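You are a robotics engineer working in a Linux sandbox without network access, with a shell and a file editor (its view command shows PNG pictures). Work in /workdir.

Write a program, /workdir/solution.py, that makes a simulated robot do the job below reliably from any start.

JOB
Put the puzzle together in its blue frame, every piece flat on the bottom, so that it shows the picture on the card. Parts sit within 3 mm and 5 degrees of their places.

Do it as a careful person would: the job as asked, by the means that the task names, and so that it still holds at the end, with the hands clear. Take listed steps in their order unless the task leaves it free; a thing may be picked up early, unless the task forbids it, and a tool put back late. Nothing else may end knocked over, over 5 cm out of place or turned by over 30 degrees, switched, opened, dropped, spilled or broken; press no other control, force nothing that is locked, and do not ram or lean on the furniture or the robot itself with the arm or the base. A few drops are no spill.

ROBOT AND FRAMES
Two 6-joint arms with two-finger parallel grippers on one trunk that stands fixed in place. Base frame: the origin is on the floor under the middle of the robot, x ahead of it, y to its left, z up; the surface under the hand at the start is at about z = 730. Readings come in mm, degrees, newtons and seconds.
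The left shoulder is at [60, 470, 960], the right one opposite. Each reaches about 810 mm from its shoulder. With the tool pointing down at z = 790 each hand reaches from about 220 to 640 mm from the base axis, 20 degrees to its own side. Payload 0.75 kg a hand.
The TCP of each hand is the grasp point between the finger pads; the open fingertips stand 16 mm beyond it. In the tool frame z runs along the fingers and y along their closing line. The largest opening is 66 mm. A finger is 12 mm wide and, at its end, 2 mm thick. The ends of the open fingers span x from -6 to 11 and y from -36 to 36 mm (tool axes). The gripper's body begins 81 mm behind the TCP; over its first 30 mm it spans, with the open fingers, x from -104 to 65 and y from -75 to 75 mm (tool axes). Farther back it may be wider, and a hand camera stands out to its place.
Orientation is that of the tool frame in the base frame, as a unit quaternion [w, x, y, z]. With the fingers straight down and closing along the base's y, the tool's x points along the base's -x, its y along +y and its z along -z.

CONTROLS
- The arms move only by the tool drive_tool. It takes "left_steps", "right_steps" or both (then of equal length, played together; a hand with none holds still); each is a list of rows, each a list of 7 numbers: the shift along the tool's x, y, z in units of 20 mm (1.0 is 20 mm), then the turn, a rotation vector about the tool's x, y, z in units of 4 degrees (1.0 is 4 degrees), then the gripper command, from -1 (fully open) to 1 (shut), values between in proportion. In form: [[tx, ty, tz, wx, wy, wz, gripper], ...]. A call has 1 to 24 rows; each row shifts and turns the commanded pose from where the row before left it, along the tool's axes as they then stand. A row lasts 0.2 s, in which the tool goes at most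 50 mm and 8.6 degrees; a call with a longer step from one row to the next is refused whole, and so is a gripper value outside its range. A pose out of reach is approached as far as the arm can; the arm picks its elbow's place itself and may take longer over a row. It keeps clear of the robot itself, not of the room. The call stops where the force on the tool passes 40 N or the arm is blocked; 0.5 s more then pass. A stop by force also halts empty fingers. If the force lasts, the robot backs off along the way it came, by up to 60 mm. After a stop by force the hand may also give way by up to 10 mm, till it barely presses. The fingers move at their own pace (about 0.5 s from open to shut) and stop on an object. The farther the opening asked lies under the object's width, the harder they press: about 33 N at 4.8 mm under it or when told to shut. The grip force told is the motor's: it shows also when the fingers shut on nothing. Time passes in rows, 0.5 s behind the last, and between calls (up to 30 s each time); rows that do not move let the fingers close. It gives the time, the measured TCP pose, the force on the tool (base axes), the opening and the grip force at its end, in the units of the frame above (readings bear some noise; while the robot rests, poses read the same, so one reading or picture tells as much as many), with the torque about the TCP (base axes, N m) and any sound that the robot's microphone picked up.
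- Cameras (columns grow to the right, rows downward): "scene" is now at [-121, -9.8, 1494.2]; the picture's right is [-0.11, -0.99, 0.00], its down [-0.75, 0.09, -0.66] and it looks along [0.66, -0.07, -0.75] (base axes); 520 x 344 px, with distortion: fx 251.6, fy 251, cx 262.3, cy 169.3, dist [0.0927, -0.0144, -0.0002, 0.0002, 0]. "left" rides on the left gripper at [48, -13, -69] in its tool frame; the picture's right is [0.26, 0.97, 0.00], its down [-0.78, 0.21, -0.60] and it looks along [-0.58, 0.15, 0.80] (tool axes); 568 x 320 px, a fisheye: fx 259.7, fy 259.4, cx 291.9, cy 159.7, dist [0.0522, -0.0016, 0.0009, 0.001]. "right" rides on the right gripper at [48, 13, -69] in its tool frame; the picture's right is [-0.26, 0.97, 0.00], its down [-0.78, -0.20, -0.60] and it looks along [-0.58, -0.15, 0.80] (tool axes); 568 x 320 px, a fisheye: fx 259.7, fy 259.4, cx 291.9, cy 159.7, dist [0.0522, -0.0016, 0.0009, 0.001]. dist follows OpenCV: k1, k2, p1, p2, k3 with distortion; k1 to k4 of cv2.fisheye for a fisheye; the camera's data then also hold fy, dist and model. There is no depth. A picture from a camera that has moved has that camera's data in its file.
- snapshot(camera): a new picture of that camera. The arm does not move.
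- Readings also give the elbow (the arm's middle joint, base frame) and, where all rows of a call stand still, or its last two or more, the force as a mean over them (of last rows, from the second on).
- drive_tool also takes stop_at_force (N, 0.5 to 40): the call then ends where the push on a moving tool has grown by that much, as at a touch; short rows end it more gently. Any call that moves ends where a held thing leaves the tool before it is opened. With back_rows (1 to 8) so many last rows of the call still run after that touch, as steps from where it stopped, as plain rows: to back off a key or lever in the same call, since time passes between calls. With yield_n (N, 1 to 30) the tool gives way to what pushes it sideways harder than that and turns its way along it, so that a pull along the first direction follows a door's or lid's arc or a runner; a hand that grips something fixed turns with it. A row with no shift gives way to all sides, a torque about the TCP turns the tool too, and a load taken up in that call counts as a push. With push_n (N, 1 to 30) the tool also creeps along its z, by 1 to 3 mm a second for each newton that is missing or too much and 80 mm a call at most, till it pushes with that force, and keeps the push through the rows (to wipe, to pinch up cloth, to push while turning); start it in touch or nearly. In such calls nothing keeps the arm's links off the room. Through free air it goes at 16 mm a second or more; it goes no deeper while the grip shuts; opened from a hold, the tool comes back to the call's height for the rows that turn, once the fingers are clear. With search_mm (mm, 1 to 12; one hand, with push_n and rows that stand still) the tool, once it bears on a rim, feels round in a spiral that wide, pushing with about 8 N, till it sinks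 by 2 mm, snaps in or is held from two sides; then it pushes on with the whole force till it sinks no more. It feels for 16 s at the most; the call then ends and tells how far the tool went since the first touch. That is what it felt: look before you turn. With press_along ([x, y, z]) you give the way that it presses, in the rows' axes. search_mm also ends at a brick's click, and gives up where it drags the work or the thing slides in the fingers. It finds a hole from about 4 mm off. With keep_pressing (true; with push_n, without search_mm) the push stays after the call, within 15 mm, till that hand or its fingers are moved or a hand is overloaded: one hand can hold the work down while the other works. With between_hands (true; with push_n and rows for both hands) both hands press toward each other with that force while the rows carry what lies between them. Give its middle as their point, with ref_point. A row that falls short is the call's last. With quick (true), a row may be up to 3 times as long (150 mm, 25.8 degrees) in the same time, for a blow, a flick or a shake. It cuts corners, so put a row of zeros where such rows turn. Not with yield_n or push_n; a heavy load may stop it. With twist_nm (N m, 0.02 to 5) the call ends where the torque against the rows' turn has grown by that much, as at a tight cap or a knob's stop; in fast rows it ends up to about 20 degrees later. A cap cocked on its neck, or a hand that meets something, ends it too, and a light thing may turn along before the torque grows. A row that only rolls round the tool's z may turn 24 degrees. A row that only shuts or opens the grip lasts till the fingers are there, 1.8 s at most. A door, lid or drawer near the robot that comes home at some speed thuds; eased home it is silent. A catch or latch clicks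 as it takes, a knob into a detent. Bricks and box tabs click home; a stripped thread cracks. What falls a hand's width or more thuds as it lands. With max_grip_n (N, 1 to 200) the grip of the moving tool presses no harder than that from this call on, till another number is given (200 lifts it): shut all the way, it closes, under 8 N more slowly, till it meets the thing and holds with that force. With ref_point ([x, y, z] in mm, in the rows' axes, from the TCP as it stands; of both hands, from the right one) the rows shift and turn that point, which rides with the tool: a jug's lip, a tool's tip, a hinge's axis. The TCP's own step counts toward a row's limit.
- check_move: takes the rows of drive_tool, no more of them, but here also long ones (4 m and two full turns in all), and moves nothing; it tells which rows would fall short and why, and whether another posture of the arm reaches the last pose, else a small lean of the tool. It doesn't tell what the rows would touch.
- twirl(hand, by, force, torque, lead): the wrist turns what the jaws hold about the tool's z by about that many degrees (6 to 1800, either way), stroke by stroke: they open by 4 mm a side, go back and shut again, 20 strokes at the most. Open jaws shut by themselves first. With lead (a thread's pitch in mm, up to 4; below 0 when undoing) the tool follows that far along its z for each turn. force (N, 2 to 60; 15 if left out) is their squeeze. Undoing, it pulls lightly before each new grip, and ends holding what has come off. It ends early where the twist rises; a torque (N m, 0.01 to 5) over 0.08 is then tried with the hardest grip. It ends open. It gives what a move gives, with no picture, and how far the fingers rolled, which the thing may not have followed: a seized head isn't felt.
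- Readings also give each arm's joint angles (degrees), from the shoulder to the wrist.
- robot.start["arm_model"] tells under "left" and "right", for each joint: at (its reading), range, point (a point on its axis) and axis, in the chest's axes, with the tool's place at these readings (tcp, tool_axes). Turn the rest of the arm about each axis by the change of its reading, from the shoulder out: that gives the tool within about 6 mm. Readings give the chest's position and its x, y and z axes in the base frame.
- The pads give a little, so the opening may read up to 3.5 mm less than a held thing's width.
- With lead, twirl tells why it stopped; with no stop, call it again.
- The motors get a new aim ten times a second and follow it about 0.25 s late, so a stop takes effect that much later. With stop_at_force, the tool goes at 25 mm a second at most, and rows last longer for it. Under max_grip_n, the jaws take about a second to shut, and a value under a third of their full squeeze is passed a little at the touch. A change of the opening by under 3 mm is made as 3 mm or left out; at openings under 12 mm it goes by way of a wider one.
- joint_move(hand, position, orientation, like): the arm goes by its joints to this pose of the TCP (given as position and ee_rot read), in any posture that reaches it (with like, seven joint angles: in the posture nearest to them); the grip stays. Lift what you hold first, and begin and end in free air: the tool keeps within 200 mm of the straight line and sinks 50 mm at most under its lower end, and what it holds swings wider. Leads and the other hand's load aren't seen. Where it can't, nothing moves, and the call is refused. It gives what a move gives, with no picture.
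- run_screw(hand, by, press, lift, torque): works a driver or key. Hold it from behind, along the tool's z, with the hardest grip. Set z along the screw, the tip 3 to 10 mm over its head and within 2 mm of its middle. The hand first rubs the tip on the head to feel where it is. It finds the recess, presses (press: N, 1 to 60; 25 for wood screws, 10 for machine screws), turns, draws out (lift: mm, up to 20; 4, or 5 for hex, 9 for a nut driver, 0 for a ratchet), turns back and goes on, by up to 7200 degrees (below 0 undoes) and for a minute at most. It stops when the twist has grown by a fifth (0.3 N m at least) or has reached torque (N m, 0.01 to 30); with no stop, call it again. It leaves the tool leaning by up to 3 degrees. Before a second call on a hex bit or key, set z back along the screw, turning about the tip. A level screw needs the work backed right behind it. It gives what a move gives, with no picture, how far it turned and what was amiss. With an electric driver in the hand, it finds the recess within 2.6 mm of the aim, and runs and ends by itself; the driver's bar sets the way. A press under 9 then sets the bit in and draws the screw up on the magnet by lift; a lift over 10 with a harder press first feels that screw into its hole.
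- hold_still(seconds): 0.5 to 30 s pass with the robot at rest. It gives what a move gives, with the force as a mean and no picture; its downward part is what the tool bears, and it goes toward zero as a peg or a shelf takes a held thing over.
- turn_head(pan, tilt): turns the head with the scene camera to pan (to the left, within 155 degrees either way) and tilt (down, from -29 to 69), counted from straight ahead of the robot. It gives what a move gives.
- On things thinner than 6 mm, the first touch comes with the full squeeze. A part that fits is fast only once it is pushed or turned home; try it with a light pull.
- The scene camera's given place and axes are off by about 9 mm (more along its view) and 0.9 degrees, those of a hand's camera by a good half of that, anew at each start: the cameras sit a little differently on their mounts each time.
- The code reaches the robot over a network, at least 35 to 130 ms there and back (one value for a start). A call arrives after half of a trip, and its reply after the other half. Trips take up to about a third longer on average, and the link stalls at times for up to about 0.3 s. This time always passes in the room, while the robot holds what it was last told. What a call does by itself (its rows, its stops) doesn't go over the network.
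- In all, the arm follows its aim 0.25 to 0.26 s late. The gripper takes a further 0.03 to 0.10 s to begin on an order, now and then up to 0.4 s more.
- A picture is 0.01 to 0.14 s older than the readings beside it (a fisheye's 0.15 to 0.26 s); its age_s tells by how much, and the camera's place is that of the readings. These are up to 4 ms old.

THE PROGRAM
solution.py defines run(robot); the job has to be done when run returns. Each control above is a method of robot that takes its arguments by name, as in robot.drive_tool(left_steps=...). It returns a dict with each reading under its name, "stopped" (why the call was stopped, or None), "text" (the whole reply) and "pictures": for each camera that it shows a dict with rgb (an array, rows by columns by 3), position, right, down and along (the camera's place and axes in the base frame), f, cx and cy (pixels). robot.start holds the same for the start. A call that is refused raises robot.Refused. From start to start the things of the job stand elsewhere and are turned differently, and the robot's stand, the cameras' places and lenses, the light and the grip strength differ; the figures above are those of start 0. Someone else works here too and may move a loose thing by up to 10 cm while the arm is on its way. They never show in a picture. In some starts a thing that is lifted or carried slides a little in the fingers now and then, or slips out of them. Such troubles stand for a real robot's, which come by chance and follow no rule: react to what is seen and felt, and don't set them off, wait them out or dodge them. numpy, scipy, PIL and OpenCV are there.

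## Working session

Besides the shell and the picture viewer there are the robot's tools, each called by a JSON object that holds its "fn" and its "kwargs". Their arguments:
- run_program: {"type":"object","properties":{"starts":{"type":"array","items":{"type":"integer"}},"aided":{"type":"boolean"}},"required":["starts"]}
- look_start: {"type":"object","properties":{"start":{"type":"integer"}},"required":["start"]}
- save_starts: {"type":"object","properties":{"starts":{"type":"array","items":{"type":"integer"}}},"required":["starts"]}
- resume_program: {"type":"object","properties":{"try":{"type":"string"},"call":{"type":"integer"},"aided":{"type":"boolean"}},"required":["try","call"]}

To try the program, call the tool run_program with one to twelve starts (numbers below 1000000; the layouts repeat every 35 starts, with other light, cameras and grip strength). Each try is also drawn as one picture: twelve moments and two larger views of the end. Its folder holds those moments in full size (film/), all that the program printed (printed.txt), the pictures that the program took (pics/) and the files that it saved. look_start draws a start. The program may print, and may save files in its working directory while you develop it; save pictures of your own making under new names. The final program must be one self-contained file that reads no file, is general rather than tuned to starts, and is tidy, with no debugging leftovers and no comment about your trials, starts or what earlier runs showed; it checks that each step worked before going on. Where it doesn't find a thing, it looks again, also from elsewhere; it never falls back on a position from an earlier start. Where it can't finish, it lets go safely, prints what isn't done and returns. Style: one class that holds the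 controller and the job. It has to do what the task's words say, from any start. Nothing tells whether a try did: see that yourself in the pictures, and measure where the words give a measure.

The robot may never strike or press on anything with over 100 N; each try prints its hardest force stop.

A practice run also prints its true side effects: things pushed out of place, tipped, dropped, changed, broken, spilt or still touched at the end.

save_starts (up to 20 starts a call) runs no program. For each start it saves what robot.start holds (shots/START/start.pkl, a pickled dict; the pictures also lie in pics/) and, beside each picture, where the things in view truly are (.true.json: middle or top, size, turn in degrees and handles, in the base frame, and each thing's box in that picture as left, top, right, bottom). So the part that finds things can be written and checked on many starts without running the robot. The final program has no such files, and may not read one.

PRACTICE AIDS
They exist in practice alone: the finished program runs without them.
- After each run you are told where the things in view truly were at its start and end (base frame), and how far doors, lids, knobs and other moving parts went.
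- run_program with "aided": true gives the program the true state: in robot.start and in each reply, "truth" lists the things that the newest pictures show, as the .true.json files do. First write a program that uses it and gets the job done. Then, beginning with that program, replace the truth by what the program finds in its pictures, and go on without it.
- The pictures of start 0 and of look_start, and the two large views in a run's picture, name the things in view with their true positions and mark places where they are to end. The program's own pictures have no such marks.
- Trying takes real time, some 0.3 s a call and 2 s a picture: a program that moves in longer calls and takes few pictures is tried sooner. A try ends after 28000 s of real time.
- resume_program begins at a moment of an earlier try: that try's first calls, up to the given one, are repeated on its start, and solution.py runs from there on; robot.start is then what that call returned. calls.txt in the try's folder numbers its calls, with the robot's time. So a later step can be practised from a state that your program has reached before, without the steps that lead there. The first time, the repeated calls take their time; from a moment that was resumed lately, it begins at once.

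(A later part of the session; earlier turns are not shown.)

{"fn": "run_program", "kwargs": {"starts": [0]}}

```text
start 0: the program ran to its end; ended at 86 s after 77 calls; force stops 0; side effects: none; picture: runs/015_start0/film.png
truly, at the start (base frame, mm): puzzle piece middle [315.0, 137.0, 747.0], turned -67.0 degrees; puzzle piece middle [325.0, -30.0, 747.0], turned 104.0 degrees; puzzle piece middle [458.0, -497.0, 747.0], turned -57.0 degrees; puzzle piece middle [556.0, -19.0, 747.0], turned 111.0 degrees; puzzle piece middle [569.0, -600.0, 746.0], turned -85.0 degrees; puzzle piece middle [327.0, -506.0, 747.0], turned -90.0 degrees; puzzle piece middle [629.0, 133.0, 743.0], turned -177.0 degrees; puzzle piece middle [414.0, -635.0, 738.0], turned -105.0 degrees; puzzle piece middle [499.0, 127.0, 747.0], turned 86.0 degrees; puzzle piece middle [416.0, 51.0, 747.0], turned -14.0 degrees; puzzle piece middle [605.0, -378.0, 746.0], turned -10.0 degrees; puzzle piece middle [340.0, -427.0, 747.0], turned -103.0 degrees; puzzle frame middle [430.0, -225.0, 745.0], turned -90.0 degrees; cream project board middle [430.0, -225.0, 737.0], turned -90.0 degrees
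truly, at the end (base frame, mm): puzzle piece middle [315.0, 137.0, 747.0], turned -67.0 degrees; puzzle piece middle [325.0, -30.0, 747.0], turned 104.0 degrees; puzzle piece middle [481.0, -155.0, 752.0], turned -90.0 degrees; puzzle piece middle [556.0, -19.0, 747.0], turned 111.0 degrees; puzzle piece middle [327.0, -506.0, 747.0], turned -90.0 degrees; puzzle piece middle [629.0, 133.0, 743.0], turned -177.0 degrees; puzzle piece middle [414.0, -635.0, 738.0], turned -105.0 degrees; puzzle piece middle [499.0, 127.0, 747.0], turned 86.0 degrees; puzzle piece middle [416.0, 51.0, 747.0], turned -14.0 degrees; puzzle piece middle [605.0, -378.0, 746.0], turned -10.0 degrees; puzzle piece middle [340.0, -427.0, 747.0], turned -103.0 degrees; puzzle frame middle [430.0, -225.0, 745.0], turned -90.0 degrees; cream project board middle [430.0, -225.0, 737.0], turned -90.0 degrees; harbour picture card middle [755.0, -338.0, 841.0], turned -99.0 degrees
 13.12  0.17  0.17  0.23]
71.6 held [ 0.    0.    0.   -0.03 -0.01 -0.01] 0.97
71.6 frame [ 0.82  0.13 -0.28 -0.09 -0.09 -0.1 ] 0.64 81
71.6 misfit [-0.49  0.78 12.51  0.09  0.09  0.06]
72.4 held [ 0.   -0.    0.01  0.01 -0.    0.  ] 0.97
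72.4 frame [-0.74 -0.23  0.17  0.07  0.07  0.11] 0.66 83
72.4 misfit [ 1.54 -0.11 11.11 -0.14 -0.14 -0.05]
73.3 held [ 0.    0.   -0.01 -0.02  0.02  0.  ] 0.96
73.3 frame [-0.2   0.06  0.06  0.03  0.02  0.  ] 0.65 82
73.3 misfit [ 0.94 -0.58 11.09 -0.2  -0.13  0.03]
74.2 held [-0.    0.   -0.    0.05 -0.01 -0.  ] 0.97
74.2 frame [ 0.06  0.07 -0.04 -0.02 -0.01 -0.06] 0.66 83
74.2 misfit [-1.16  0.24 13.06  0.05  0.03  0.09]
75.1 held [-0.    0.    0.   -0.02 -0.01 -0.  ] 0.96
75.1 frame [ 0.09  0.09 -0.09  0.01 -0.03  0.01] 0.64 81
75.1 misfit [-1.09  0.18 12.19  0.07  0.14  0.26]
75.9 held [-0.   -0.    0.   -0.02 -0.01 -0.  ] 0.95
75.9 frame [-0.03 -0.14  0.04 -0.02  0.03 -0.04] 0.65 82
75.9 misfit [ 1.17 -1.41 10.14  0.01 -0.21 -0.59]
76.9 held [ 0.   -0.   -0.    0.01  0.01  0.01] 0.95
76.9 frame [ 0.21 -0.03  0.28 -0.02 -0.01  0.13] 0.67 85
76.9 misfit [ 1.14 -1.25 11.68 -0.46 -0.28  0.2 ]
77.8 held [ 0.    0.   -0.    0.01  0.   -0.02] 0.95
77.8 frame [-0.49  0.49 -0.3   0.16 -0.03 -0.06] 0.65 82
77.8 misfit [-0.21  1.04 11.6   0.26  0.24 -0.23]
77.8 ENTER 1.18 1.4 1.81
78.6 held [-0.   -0.   -0.01  0.01  0.    0.01] 0.97
78.6 frame [ 0.09 -0.21  0.04 -0.04 -0.01  0.05] 0.65 82
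78.6 misfit [-1.14  0.87 13.22  0.15 -0.    0.51]
79.5 held [ 0.    0.   -0.    0.    0.02 -0.  ] 0.96
79.5 frame [ 0.51 -0.4  -0.73 -0.1  -0.09 -0.15] 0.65 82
79.5 misfit [-1.31 -0.06 11.9   0.    0.45 -0.16]
80.4 held [ 0.    0.    0.01 -0.03 -0.02 -0.  ] 0.95
80.4 frame [-0.11 -0.01  0.76 -0.05  0.11  0.07] 0.66 83
80.4 misfit [ 1.48 -0.39 11.5  -0.15 -0.33 -0.18]
81.2 held [ 0.   -0.    0.01  0.01 -0.02  0.  ] 0.95
81.2 frame [-0.25  0.21 -0.06  0.05 -0.01 -0.02] 0.66 83
81.2 misfit [-0.15 -0.31 11.22 -0.05 -0.02  0.11]
82.2 held [ 0.01 -0.    0.01  0.   -0.   -0.02] 0.96
82.2 frame [ 0.44 -0.4  -1.02 -0.03 -0.16 -0.04] 0.61 77
82.2 misfit [-0.02 -0.93  8.37 -0.18  0.14  0.06]
82.2 ENTER 0.95 -1.77 -1.5
83.1 held [ 0.   -0.    0.01 -0.   -0.02  0.  ] 0.96
83.1 frame [-1.34  1.01  0.89  0.16  0.16  0.03] 0.55 70
83.1 misfit [ 0.21  0.16  7.86  0.08  0.03 -0.11]
83.1 LOWER 0.33 7.82 7.91 7.12
85.6 frame [ 0.96  0.16 -0.05 -0.08  0.02  0.07] 0.98 129
RESULT True [-0.53  0.44  3.    0.55  0.1   0.13] 0.9831223628691983
cpu 6 sim 85.6 calls 77
```

```bash
cd /workdir/dev; ls; wc -l src/*; cat mk.sh; cat src/00_head.py
```

```text
a1.py
a2.py
a3.py
a4.py
a5.py
b1.py
b2.py
b3.py
c1.py
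c2.py
cut0.py
d1.py
d2.py
d3.py
d4.py
e1.py
e2.py
fr0.py
id.pkl
k1.py
lay.py
mk.sh
mk2.py
mont.py
out
p1.py
plot.py
r1.py
rep.py
sheet.py
src
tex.pkl
views.pkl
views2.pkl
vis0.py
x1.py
x2.py
x3.py
x4.py
x5.py
xbase.py
  389 src/00_head.py
  170 src/10_motion.py
  240 src/20_vision.py
  156 src/30_survey.py
  127 src/40_plan.py
  212 src/50_hands.py
   22 src/dbg.py
 1316 total
#!/bin/bash
cd /workdir/dev; cat src/[0-8]*.py src/dbg.py $1 > ../solution.py; python -m py_compile ../solution.py
"""Assemble the harbour jigsaw in its blue frame, with two arms and their hand cameras.

Lengths are in mm and angles in degrees; a pose is a 4 x 4 matrix. The puzzle's axes start in the
middle of the finished picture's face: x to its right, y to its top, z up. Every piece is modelled
in these axes, so a piece is in its place when its pose equals the frame's.
"""
import itertools
import re
from types import SimpleNamespace

import cv2
import numpy as np
from scipy.ndimage import gaussian_filter1d
from scipy.optimize import least_squares
from scipy.spatial.transform import Rotation

# The arms.
SHOULDERS = {"left": np.array([60.0, 470.0, 960.0]), "right": np.array([60.0, -470.0, 960.0])}
UPPER_ARM, FOREARM, WRIST_TO_TCP, ELBOW_KINK = 305.9, 300.0, 199.7, 11.3
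JOINT_RANGES = np.array([(-120, -50, 14, -115, 9, -171), (120, 70, 160, 115, 118, 171)])
TIP = np.array([3.0, 0.0, 16.0])  # midway between the fingers' ends, in the tool's axes
FULL_OPENING = 66.0
PLATFORM_FRONT, PLATFORM_TOP = 160.0, 845.0  # the deck that carries the arms
HAND_BODY = np.array([(x, y, z) for xs, half, zs in (((-5, 11), 36, (16,)), ((40, 75), 35, (-55, -100)),
                                                    ((-104, 65), 75, (-81, -130)), ((-50, 50), 50, (-200,)))
                      for x in xs for y in (-half, half) for z in zs], float)
STICTION = np.array([0.17, 0.6, 0.4, 0.2, 0.2, 0.2])  # how far a joint trails its aim

# The cut. Pieces are numbered from the bottom left, row by row.
CUTS_X, CUTS_Y = (-100, -53, 1, 49, 100), (-75, -27, 26, 75)
KNOBS_Y = ((-56, -46, -51), (4.5, 4.5, -3), (53, 53, 55.5))  # per row, on the upright cuts
KNOBS_X = ((-74, -21, 30, 72), (-81.5, -31, 30, 69.5))  # per column, on the level cuts
KNOB_RADIUS, KNOB_REACH, KNOB_NECK, HALF_GAP = 6.6, 6.92, 4.85, 0.4
THICKNESS = 16.0
PIECES = range(12)

# The frame, the board under it and the card.
RIM_OUTER, RIM_Z = np.array([118, 93]), -6.0
FRAME_BLUE = (60, 100, 170)
BOARD_HALF, BOARD_Z, TABLE_Z = (370, 170), -19.0, -28.0
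FACE_HEIGHT = 758.0  # of the finished puzzle over the floor, roughly
CARD_SCALE, CARD_LEAN, CARD_HEIGHT, CARD_TOP = 1.38, 29.0, 850.0, 955.0
CARRY_HEIGHT = 800.0
DETOUR_COST = 2.5  # of putting a piece down to grip it anew, in the planner's measure
ORDER = (8, 9, 10, 11, 4, 5, 6, 7, 0, 1, 2, 3)


def turn(axis, angle):
    """Rotation matrix about the axis "x", "y" or "z"."""
    c, s = np.cos(np.radians(angle)), np.sin(np.radians(angle))
    if axis == "x":
        return np.array([[1, 0, 0], [0, c, -s], [0, s, c]])
    if axis == "y":
        return np.array([[c, 0, s], [0, 1, 0], [-s, 0, c]])
    return np.array([[c, -s, 0], [s, c, 0], [0, 0, 1]])


def pose(position=(0, 0, 0), rotation=np.eye(3)):
    matrix = np.eye(4)
    matrix[:3, :3], matrix[:3, 3] = rotation, position
    return matrix


def inverse(matrix):
    return pose(-matrix[:3, :3].T @ matrix[:3, 3], matrix[:3, :3].T)


def apply(matrix, points):
    return np.asarray(points, float) @ matrix[:3, :3].T + matrix[:3, 3]


def raised(matrix, height):
    return pose((0, 0, height)) @ matrix


def nudge(change, centre):
    """The pose that shifts by change[:3] and turns by change[3:] about a centre."""
    rotation = cv2.Rodrigues(np.radians(np.asarray(change[3:], float)))[0]
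    return pose(centre - rotation @ centre + change[:3], rotation)


def change_of(matrix, centre):
    """The shift and turn that nudge() would need to make this pose."""
    angles = Rotation.from_matrix(matrix[:3, :3]).as_rotvec(degrees=True)
    return np.r_[apply(matrix, centre) - centre, angles]


def unit(vectors):
    return vectors / (np.linalg.norm(vectors, axis=-1, keepdims=True) + 1e-12)


def grid(*axes):
    return np.stack(np.meshgrid(*axes, indexing="ij"), -1).reshape(-1, len(axes))


def sample(image, pixels, outside=0):
    pixels = np.asarray(pixels, np.float32)
    return cv2.remap(image, pixels[..., 0], pixels[..., 1], cv2.INTER_LINEAR,
                     borderValue=(outside,) * 4)


def chroma(rgb):
    """Two colour coordinates, blue to red and purple to green, that shade leaves unchanged."""
    rgb = np.asarray(rgb, np.float32)
    red, green, blue = rgb[..., 0], rgb[..., 1], rgb[..., 2]
    total = red + green + blue + 20
    return np.stack([(red - blue) / total, 0.58 * (2 * green - red - blue) / total], -1)


def likeness(seen, expected):
    """From 1 down to 0: how well a chroma fits the expected one, which glare may have paled."""
    share = (seen * expected).sum(-1) / ((expected ** 2).sum(-1) + 1e-6)
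    miss = seen - np.clip(share, 0.45, 1.3)[..., None] * expected
    return np.exp(-(miss ** 2).sum(-1) / 0.09 ** 2)


def oval(x, y, half_x, half_y):
    angles = np.linspace(0, 2 * np.pi, 64, endpoint=False)
    return np.c_[x + half_x * np.cos(angles), y + half_y * np.sin(angles)]


def box(left, bottom, right, top):
    return np.array([(left, bottom), (right, bottom), (right, top), (left, top)], float)


def harbour_shapes():
    """The picture as coloured polygons from back to front, to be laid over sky and sea."""
    white, red, yellow = (250, 250, 250), (220, 48, 42), (250, 205, 30)
    orange, brown = (248, 145, 28), (80, 55, 40)
    shapes = [(None, box(-100, -75, 100, -12)),
              ((132, 102, 178), [(-100, -12), (-14, -12), (-32, 10.8), (-56, 4.4), (-80, 14.9),
                                 (-100, 5.8)]),
              (yellow, oval(-73.5, 48.05, 10.6, 10.6))]
    along = np.linspace(0, 20, 21)
    swell = np.c_[along, -1.1 * np.sin(0.6 * along)]
    wave = np.r_[swell - (0, 0.5), swell[::-1] + (0, 0.5)]
    shapes += [(white, wave + start) for start in (
        (-86, -21), (-62, -33), (12, -39), (-88, -51), (-64, -63), (-14, -57), (10, -69), (-12, -27))]
    ray = np.array([(12, -2.3), (22.3, 0), (12, 2.3)])
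    shapes += [(orange, ray @ turn("z", angle)[:2, :2] + (-73.5, 48.05))
               for angle in range(0, 360, 30)]
    shapes += [(white, oval(*cloud)) for cloud in (
        (-34, 55.5, 9.1, 6.9), (-23, 60, 10.9, 8.4), (-12, 54.7, 9.1, 6.9),
        (84, 21, 7.1, 5.4), (93, 24, 9, 6.9))]
    shapes += [(colour, oval(28, 52.4, half, 17.9)) for colour, half in (
        (red, 17), (yellow, 12.8), (red, 8.3), (yellow, 4))]
    shapes += [((140, 85, 42), box(24, 20.3, 32.1, 27)),
               ((82, 172, 72), [(20, -75), (100, -75), (100, -24), (76, -18), (50, -24), (32, -45)]),
               ((240, 215, 145), [(8, -75), (48, -75), (40.2, -63), (26, -54)])]
    for stripe in range(6):
        levels = np.array([stripe, stripe + 1]) / 6
        (top, bottom), (upper, lower) = 40.25 - 70.4 * levels, 6.45 + 3.65 * levels
        shapes.append((red if stripe % 2 else white, [(68 - lower, bottom), (68 + lower, bottom),
                                                    (68 + upper, top), (68 - upper, top)]))
    shapes += [((255, 228, 50), box(63, 40.25, 73.15, 49.3)),
               ((52, 52, 68), [(60, 49.3), (76, 49.3), (68.1, 60)])]
    shapes += [((205, 48, 35), [(-48.1, -48.3), (-9, -48.3), (-0.2, -34.5), (-55.8, -34.5)]),
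               (brown, box(-28.5, -34.5, -27.4, 30)),
               ((255, 250, 235), [(-26.1, -30.1), (2.5, -30.1), (-26.1, 28.3)]),
               ((250, 162, 28), [(-53.1, -30.1), (-29.8, -30.1), (-29.8, 18.3)]),
               (orange, oval(-78, -56.25, 12, 6.9)),
               (orange, [(-69.6, -56.25), (-57.7, -63), (-57.7, -49.5)]),
               (brown, oval(-84.5, -54.9, 1.25, 1.25))]
    for x, y in ((80, -42), (60, -51), (86, -61.4)):
        shapes += [((212, 62, 160), oval(x + 3.4 * np.cos(angle), y + 3.4 * np.sin(angle), 2.25, 2.25))
                   for angle in np.arange(6) * np.pi / 3]
        shapes.append(((255, 218, 60), oval(x, y, 1.9, 1.9)))
    return [(colour, np.array(corners, float)) for colour, corners in shapes]


def paint(image, corners, colour):
    """Fill a polygon on an image of the puzzle, which has 8 pixels to the mm."""
    pixels = (corners * (8, -8) + (799.5, 599.5)) * 16
    cv2.fillPoly(image, [np.round(pixels).astype(np.int32)], colour, shift=4)
    return image


def painted(image, points):
    """What an image of the puzzle holds at these points."""
    pixels = np.round(points[..., :2] * (8, -8) + (799.5, 599.5)).astype(int)
    columns, rows = np.clip(pixels[..., 0], 0, 1599), np.clip(pixels[..., 1], 0, 1199)
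    return image[rows, columns].astype(np.float32)


def harbour_picture():
    picture = np.zeros((1200, 1600, 3), np.uint8)
    picture[:696] = np.linspace((110, 185, 240), (225, 240, 245), 696)[:, None]
    picture[696:] = np.linspace((50, 160, 205), (25, 85, 170), 504)[:, None]
    for colour, corners in harbour_shapes():
        if colour:
            paint(picture, corners, colour)
    return picture


def piece_sides(piece):
    """The bottom, right, top and left side of a piece.

    Each is (outward normal, distance of the cut along it, joint). The joint is None on the border,
    else (its point on the cut, 1 for a knob or -1 for a socket, the neighbouring piece).
    """
    row, column = divmod(piece, 4)
    (left, right), (bottom, top) = CUTS_X[column:column + 2], CUTS_Y[row:row + 2]
    sideways = -1 if (row + column) % 2 else 1
    joints = (((KNOBS_X[row - 1][column], bottom), -sideways, piece - 4) if row > 0 else None,
              ((right, KNOBS_Y[row][column]), sideways, piece + 1) if column < 3 else None,
              ((KNOBS_X[row][column], top), -sideways, piece + 4) if row < 2 else None,
              ((left, KNOBS_Y[row][column - 1]), sideways, piece - 1) if column > 0 else None)
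    normals = np.array([(0.0, -1.0), (1.0, 0.0), (0.0, 1.0), (-1.0, 0.0)])
    return list(zip(normals, (-bottom, right, top, -left), joints))


def piece_outline(piece):
    """The piece's outline as an anticlockwise polygon."""
    sides, corners = piece_sides(piece), []
    for (normal, distance, joint), (ahead, end, _) in zip(sides, sides[1:] + sides[:1]):
        if joint:
            point, kind, _ = joint
            radius, neck = KNOB_RADIUS - kind * HALF_GAP, KNOB_NECK - kind * HALF_GAP
            arc = np.linspace(-1, 1, 41)[:, None] * (np.pi - np.arcsin(neck / radius))
            foot = point - HALF_GAP * normal
            head = (point + radius * np.sin(arc) * ahead
                    + kind * (KNOB_REACH + radius * np.cos(arc)) * normal)
            corners += [foot - neck * ahead, *head, foot + neck * ahead]
        corners.append((distance - HALF_GAP) * normal + (end - HALF_GAP) * ahead)
    return np.array(corners)


def along_polygon(corners, spacing):
    """Evenly spaced points on an anticlockwise polygon, and the outward normals there."""
    closed = np.r_[corners, corners[:1]]
    lengths = np.r_[0, np.cumsum(np.linalg.norm(np.diff(closed, axis=0), axis=1))]
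    stops = np.arange(spacing / 2, lengths[-1], spacing)
    before, points, after = (np.stack([np.interp(stops + shift, lengths, closed[:, axis])
                                       for axis in (0, 1)], -1) for shift in (-0.8, 0, 0.8))
    smooth = (unit(points - before) * unit(after - points)).sum(1) > 0.95
    return points[smooth], unit(after - before)[smooth, ::-1] * (1, -1)


def make_edges(points, normals, inner, outer=None, z=0.0):
    """Edge samples: place, direction, outward normal and the chroma on either side.

    The outer chroma is NaN on an outline, where anything may lie beside the edge.
    """
    count = len(points)
    edges = np.zeros(count, [("point", float, 3), ("ahead", float, 3), ("normal", float, 3),
                             ("inner", float, 2), ("outer", float, 2)])
    edges["point"], edges["normal"] = np.c_[points, np.full(count, z)], np.c_[normals, np.zeros(count)]
    edges["ahead"] = np.cross((0, 0, 1), edges["normal"])
    edges["inner"], edges["outer"] = chroma(inner), np.nan if outer is None else chroma(outer)
    return edges


def moved(edges, matrix):
    edges = edges.copy()
    edges["point"] = apply(matrix, edges["point"])
    for field in ("ahead", "normal"):
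        edges[field] = edges[field] @ matrix[:3, :3].T
    return edges


def even_colour(picture, points, normals):
    """The colour just beside edge points, and whether it stays the same a little further on."""
    aside = normals[:, ::-1] * (1, -1)
    near = painted(picture, points + 0.3 * normals)
    others = [painted(picture, points + out * normals + side * aside)
              for out, side in ((0.9, 0), (1.5, 0), (0.7, 0.9), (0.7, -0.9))]
    return near, np.abs(others - near).max((0, 2)) < 12


def picture_edges(picture):
    """The clean colour edges inside the picture."""
    edges = []
    for _, corners in harbour_shapes():
        points, normals = along_polygon(corners, 1.5)
        inner, even_inside = even_colour(picture, points, -normals)
        outer, even_outside = even_colour(picture, points, normals)
        keep = even_inside & even_outside & (np.abs(inner - outer).max(1) > 45)
        edges.append(make_edges(points[keep], normals[keep], inner[keep], outer[keep]))
    return np.concatenate(edges)


def piece_model(piece, picture, inside_edges):
    outline = piece_outline(piece)
    mask = paint(np.zeros(picture.shape[:2], np.uint8), outline, 1)
    points, normals = along_polygon(outline, 1.5)
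    colour, even = even_colour(picture, points, -normals)
    own = painted(cv2.erode(mask, np.ones((25, 25)), borderValue=0), inside_edges["point"]) > 0
    row, column = divmod(piece, 4)
    return SimpleNamespace(
        outline=np.c_[outline, np.zeros(len(outline))], mask=mask,
        shallow_grips=piece_grips(piece, 6.0), deep_grips=piece_grips(piece, 9.0),
        centre=np.array([np.mean(CUTS_X[column:column + 2]), np.mean(CUTS_Y[row:row + 2]), 0]),
        edges=np.r_[make_edges(points[even], normals[even], colour[even]), inside_edges[own]])


def forward(hand, joints):
    """The tool's pose at these joint angles."""
    waist = turn("z", joints[0])
    forearm = waist @ turn("y", joints[1] + joints[2] - 90)
    tool = forearm @ turn("x", joints[3]) @ turn("y", joints[4]) @ turn("x", joints[5]) @ turn("y", 90)
    upper = waist @ turn("y", joints[1] + ELBOW_KINK)[:, 2]
    return pose(SHOULDERS[hand] + UPPER_ARM * upper + FOREARM * forearm[:, 0]
                + WRIST_TO_TCP * tool[:, 2], tool)


def backward(hand, tool):
    """The joint angles for a pose of the tool; the arm is stretched straight if it is too far."""
    wrist = tool[:3, 3] - WRIST_TO_TCP * tool[:3, 2] - SHOULDERS[hand]
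    radius, distance = np.hypot(*wrist[:2]), np.linalg.norm(wrist)
    bend = (UPPER_ARM ** 2 + distance ** 2 - FOREARM ** 2) / (2 * UPPER_ARM * distance)
    upper = np.arctan2(radius, wrist[2]) - np.arccos(min(bend, 1))
    dip = np.degrees(np.arctan2(UPPER_ARM * np.cos(upper) - wrist[2],
                                radius - UPPER_ARM * np.sin(upper)))
    waist, shoulder = np.degrees(np.arctan2(wrist[1], wrist[0])), np.degrees(upper) - ELBOW_KINK
    rest = (turn("z", waist) @ turn("y", dip)).T @ tool[:3, :3] @ turn("y", -90)
    wrist_joints = np.degrees([np.arctan2(rest[1, 0], -rest[2, 0]),
                               np.arccos(np.clip(rest[0, 0], -1, 1)),
                               np.arctan2(rest[0, 1], rest[0, 2])])
    return np.r_[waist, shoulder, dip + 90 - shoulder, wrist_joints]


def project(view, points):
    """The pixels at which a fisheye view shows these points."""
    local = apply(inverse(view.camera), points)
    radius = np.hypot(local[..., 0], local[..., 1]) + 1e-9
    angle = np.arctan2(radius, local[..., 2])
    scale = angle * np.polyval(view.distortion, np.minimum(angle, 1.5) ** 2) / radius
    return view.middle + view.focal * scale[..., None] * local[..., :2]


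def finger_line(edge, opening, side, lengths):
    """Points on a finger's edge, in the tool's axes, at these distances from its start."""
    start, slope = {"end": ((7.8, 0, 16), (-1, 0, 0)),
                    "back": ((-1.9, 0, 16), (-0.355, 0.097, -1)),
                    "front": ((7.8, 2.28, 16), (0.208, 0.417, -1))}[edge]
    return (np.add(start, (0, opening / 2, 0)) + np.outer(lengths, slope)) * (1, side, 1)


def finger_edges(opening):
    """The fingers' silhouette near their ends."""
    parts = []
    for side in (1, -1):
        for edge, lengths, outward in (("end", np.linspace(1.5, 8.2, 10), (0, 0, 1)),
                                       ("back", np.linspace(2, 32, 16), (-1, 0, 0)),
                                       ("front", np.linspace(2, 25, 16), (0.3, side, 0))):
            points = finger_line(edge, opening, side, lengths)
            edges = make_edges(points[:, :2], points[:, :2], (1, 1, 1))
            edges["point"], edges["ahead"], edges["normal"] = points, unit(points[1] - points[0]), outward
            parts.append(edges)
    return np.concatenate(parts)


def colour_features(hue):
    """Blue, warm and green channels that are about zero on the board, the table and bare card."""
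    warmth, green = hue[..., 0], hue[..., 1]
    features = np.stack([np.maximum(0.03 - warmth, 0), np.maximum(warmth - 0.27, 0),
                         green - np.clip(green, -0.04, 0.06)], -1)
    return np.tanh(features * 4).astype(np.float32)


def upright(heading, lean=0.0):
    """The tool pointing down with its camera on the side `heading`; lean tips it that way."""
    return turn("z", heading) @ turn("x", 180) @ turn("y", lean)


def piece_grips(piece, depth):
    """Ways to pinch a piece by the top of two flat sides, beside its knobs and sockets."""
    sides, grips = piece_sides(piece), []
    for first in (0, 1):
        (across, far, joint), (_, near, other) = sides[first], sides[first + 2]
        along, end, start = sides[first + 1][0], sides[first + 1][1], -sides[first - 1][1]
        joints = [each for each in (joint, other) if each]
        knobs = any(kind > 0 for _, kind, _ in joints)
        offsets = np.arange(0, (end - start) / 2 - 5, 0.5)
        for direction in (1, -1):
            clear = [offset for offset in offsets * direction
                     if all(abs((start + end) / 2 + offset - along @ point) >= (17.5 if knobs else 11)
                            for point, _, _ in joints)]
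            if not clear:
                continue
            spot = across * (far - near) / 2 + along * ((start + end) / 2 + clear[0])
            for facing, lean in itertools.product((along, -along), (-15, 0, 10, 18, 25, 31, 36)):
                rotation = upright(np.degrees(np.arctan2(facing[1], facing[0])), lean)
                tip = np.r_[spot, 5 * abs(np.sin(np.radians(lean))) - depth]
                cost = (abs(clear[0]) / 10 + 2 * knobs + (clear[0] * facing @ along < 0) * 0.3
                        + (abs(lean - 7) / 18) ** 2 + 2 * (lean < 0))
                grips.append(SimpleNamespace(tool=pose(tip - rotation @ TIP, rotation), facing=facing,
                                             width=far + near - 2 * HALF_GAP, cost=cost))
    return grips
```

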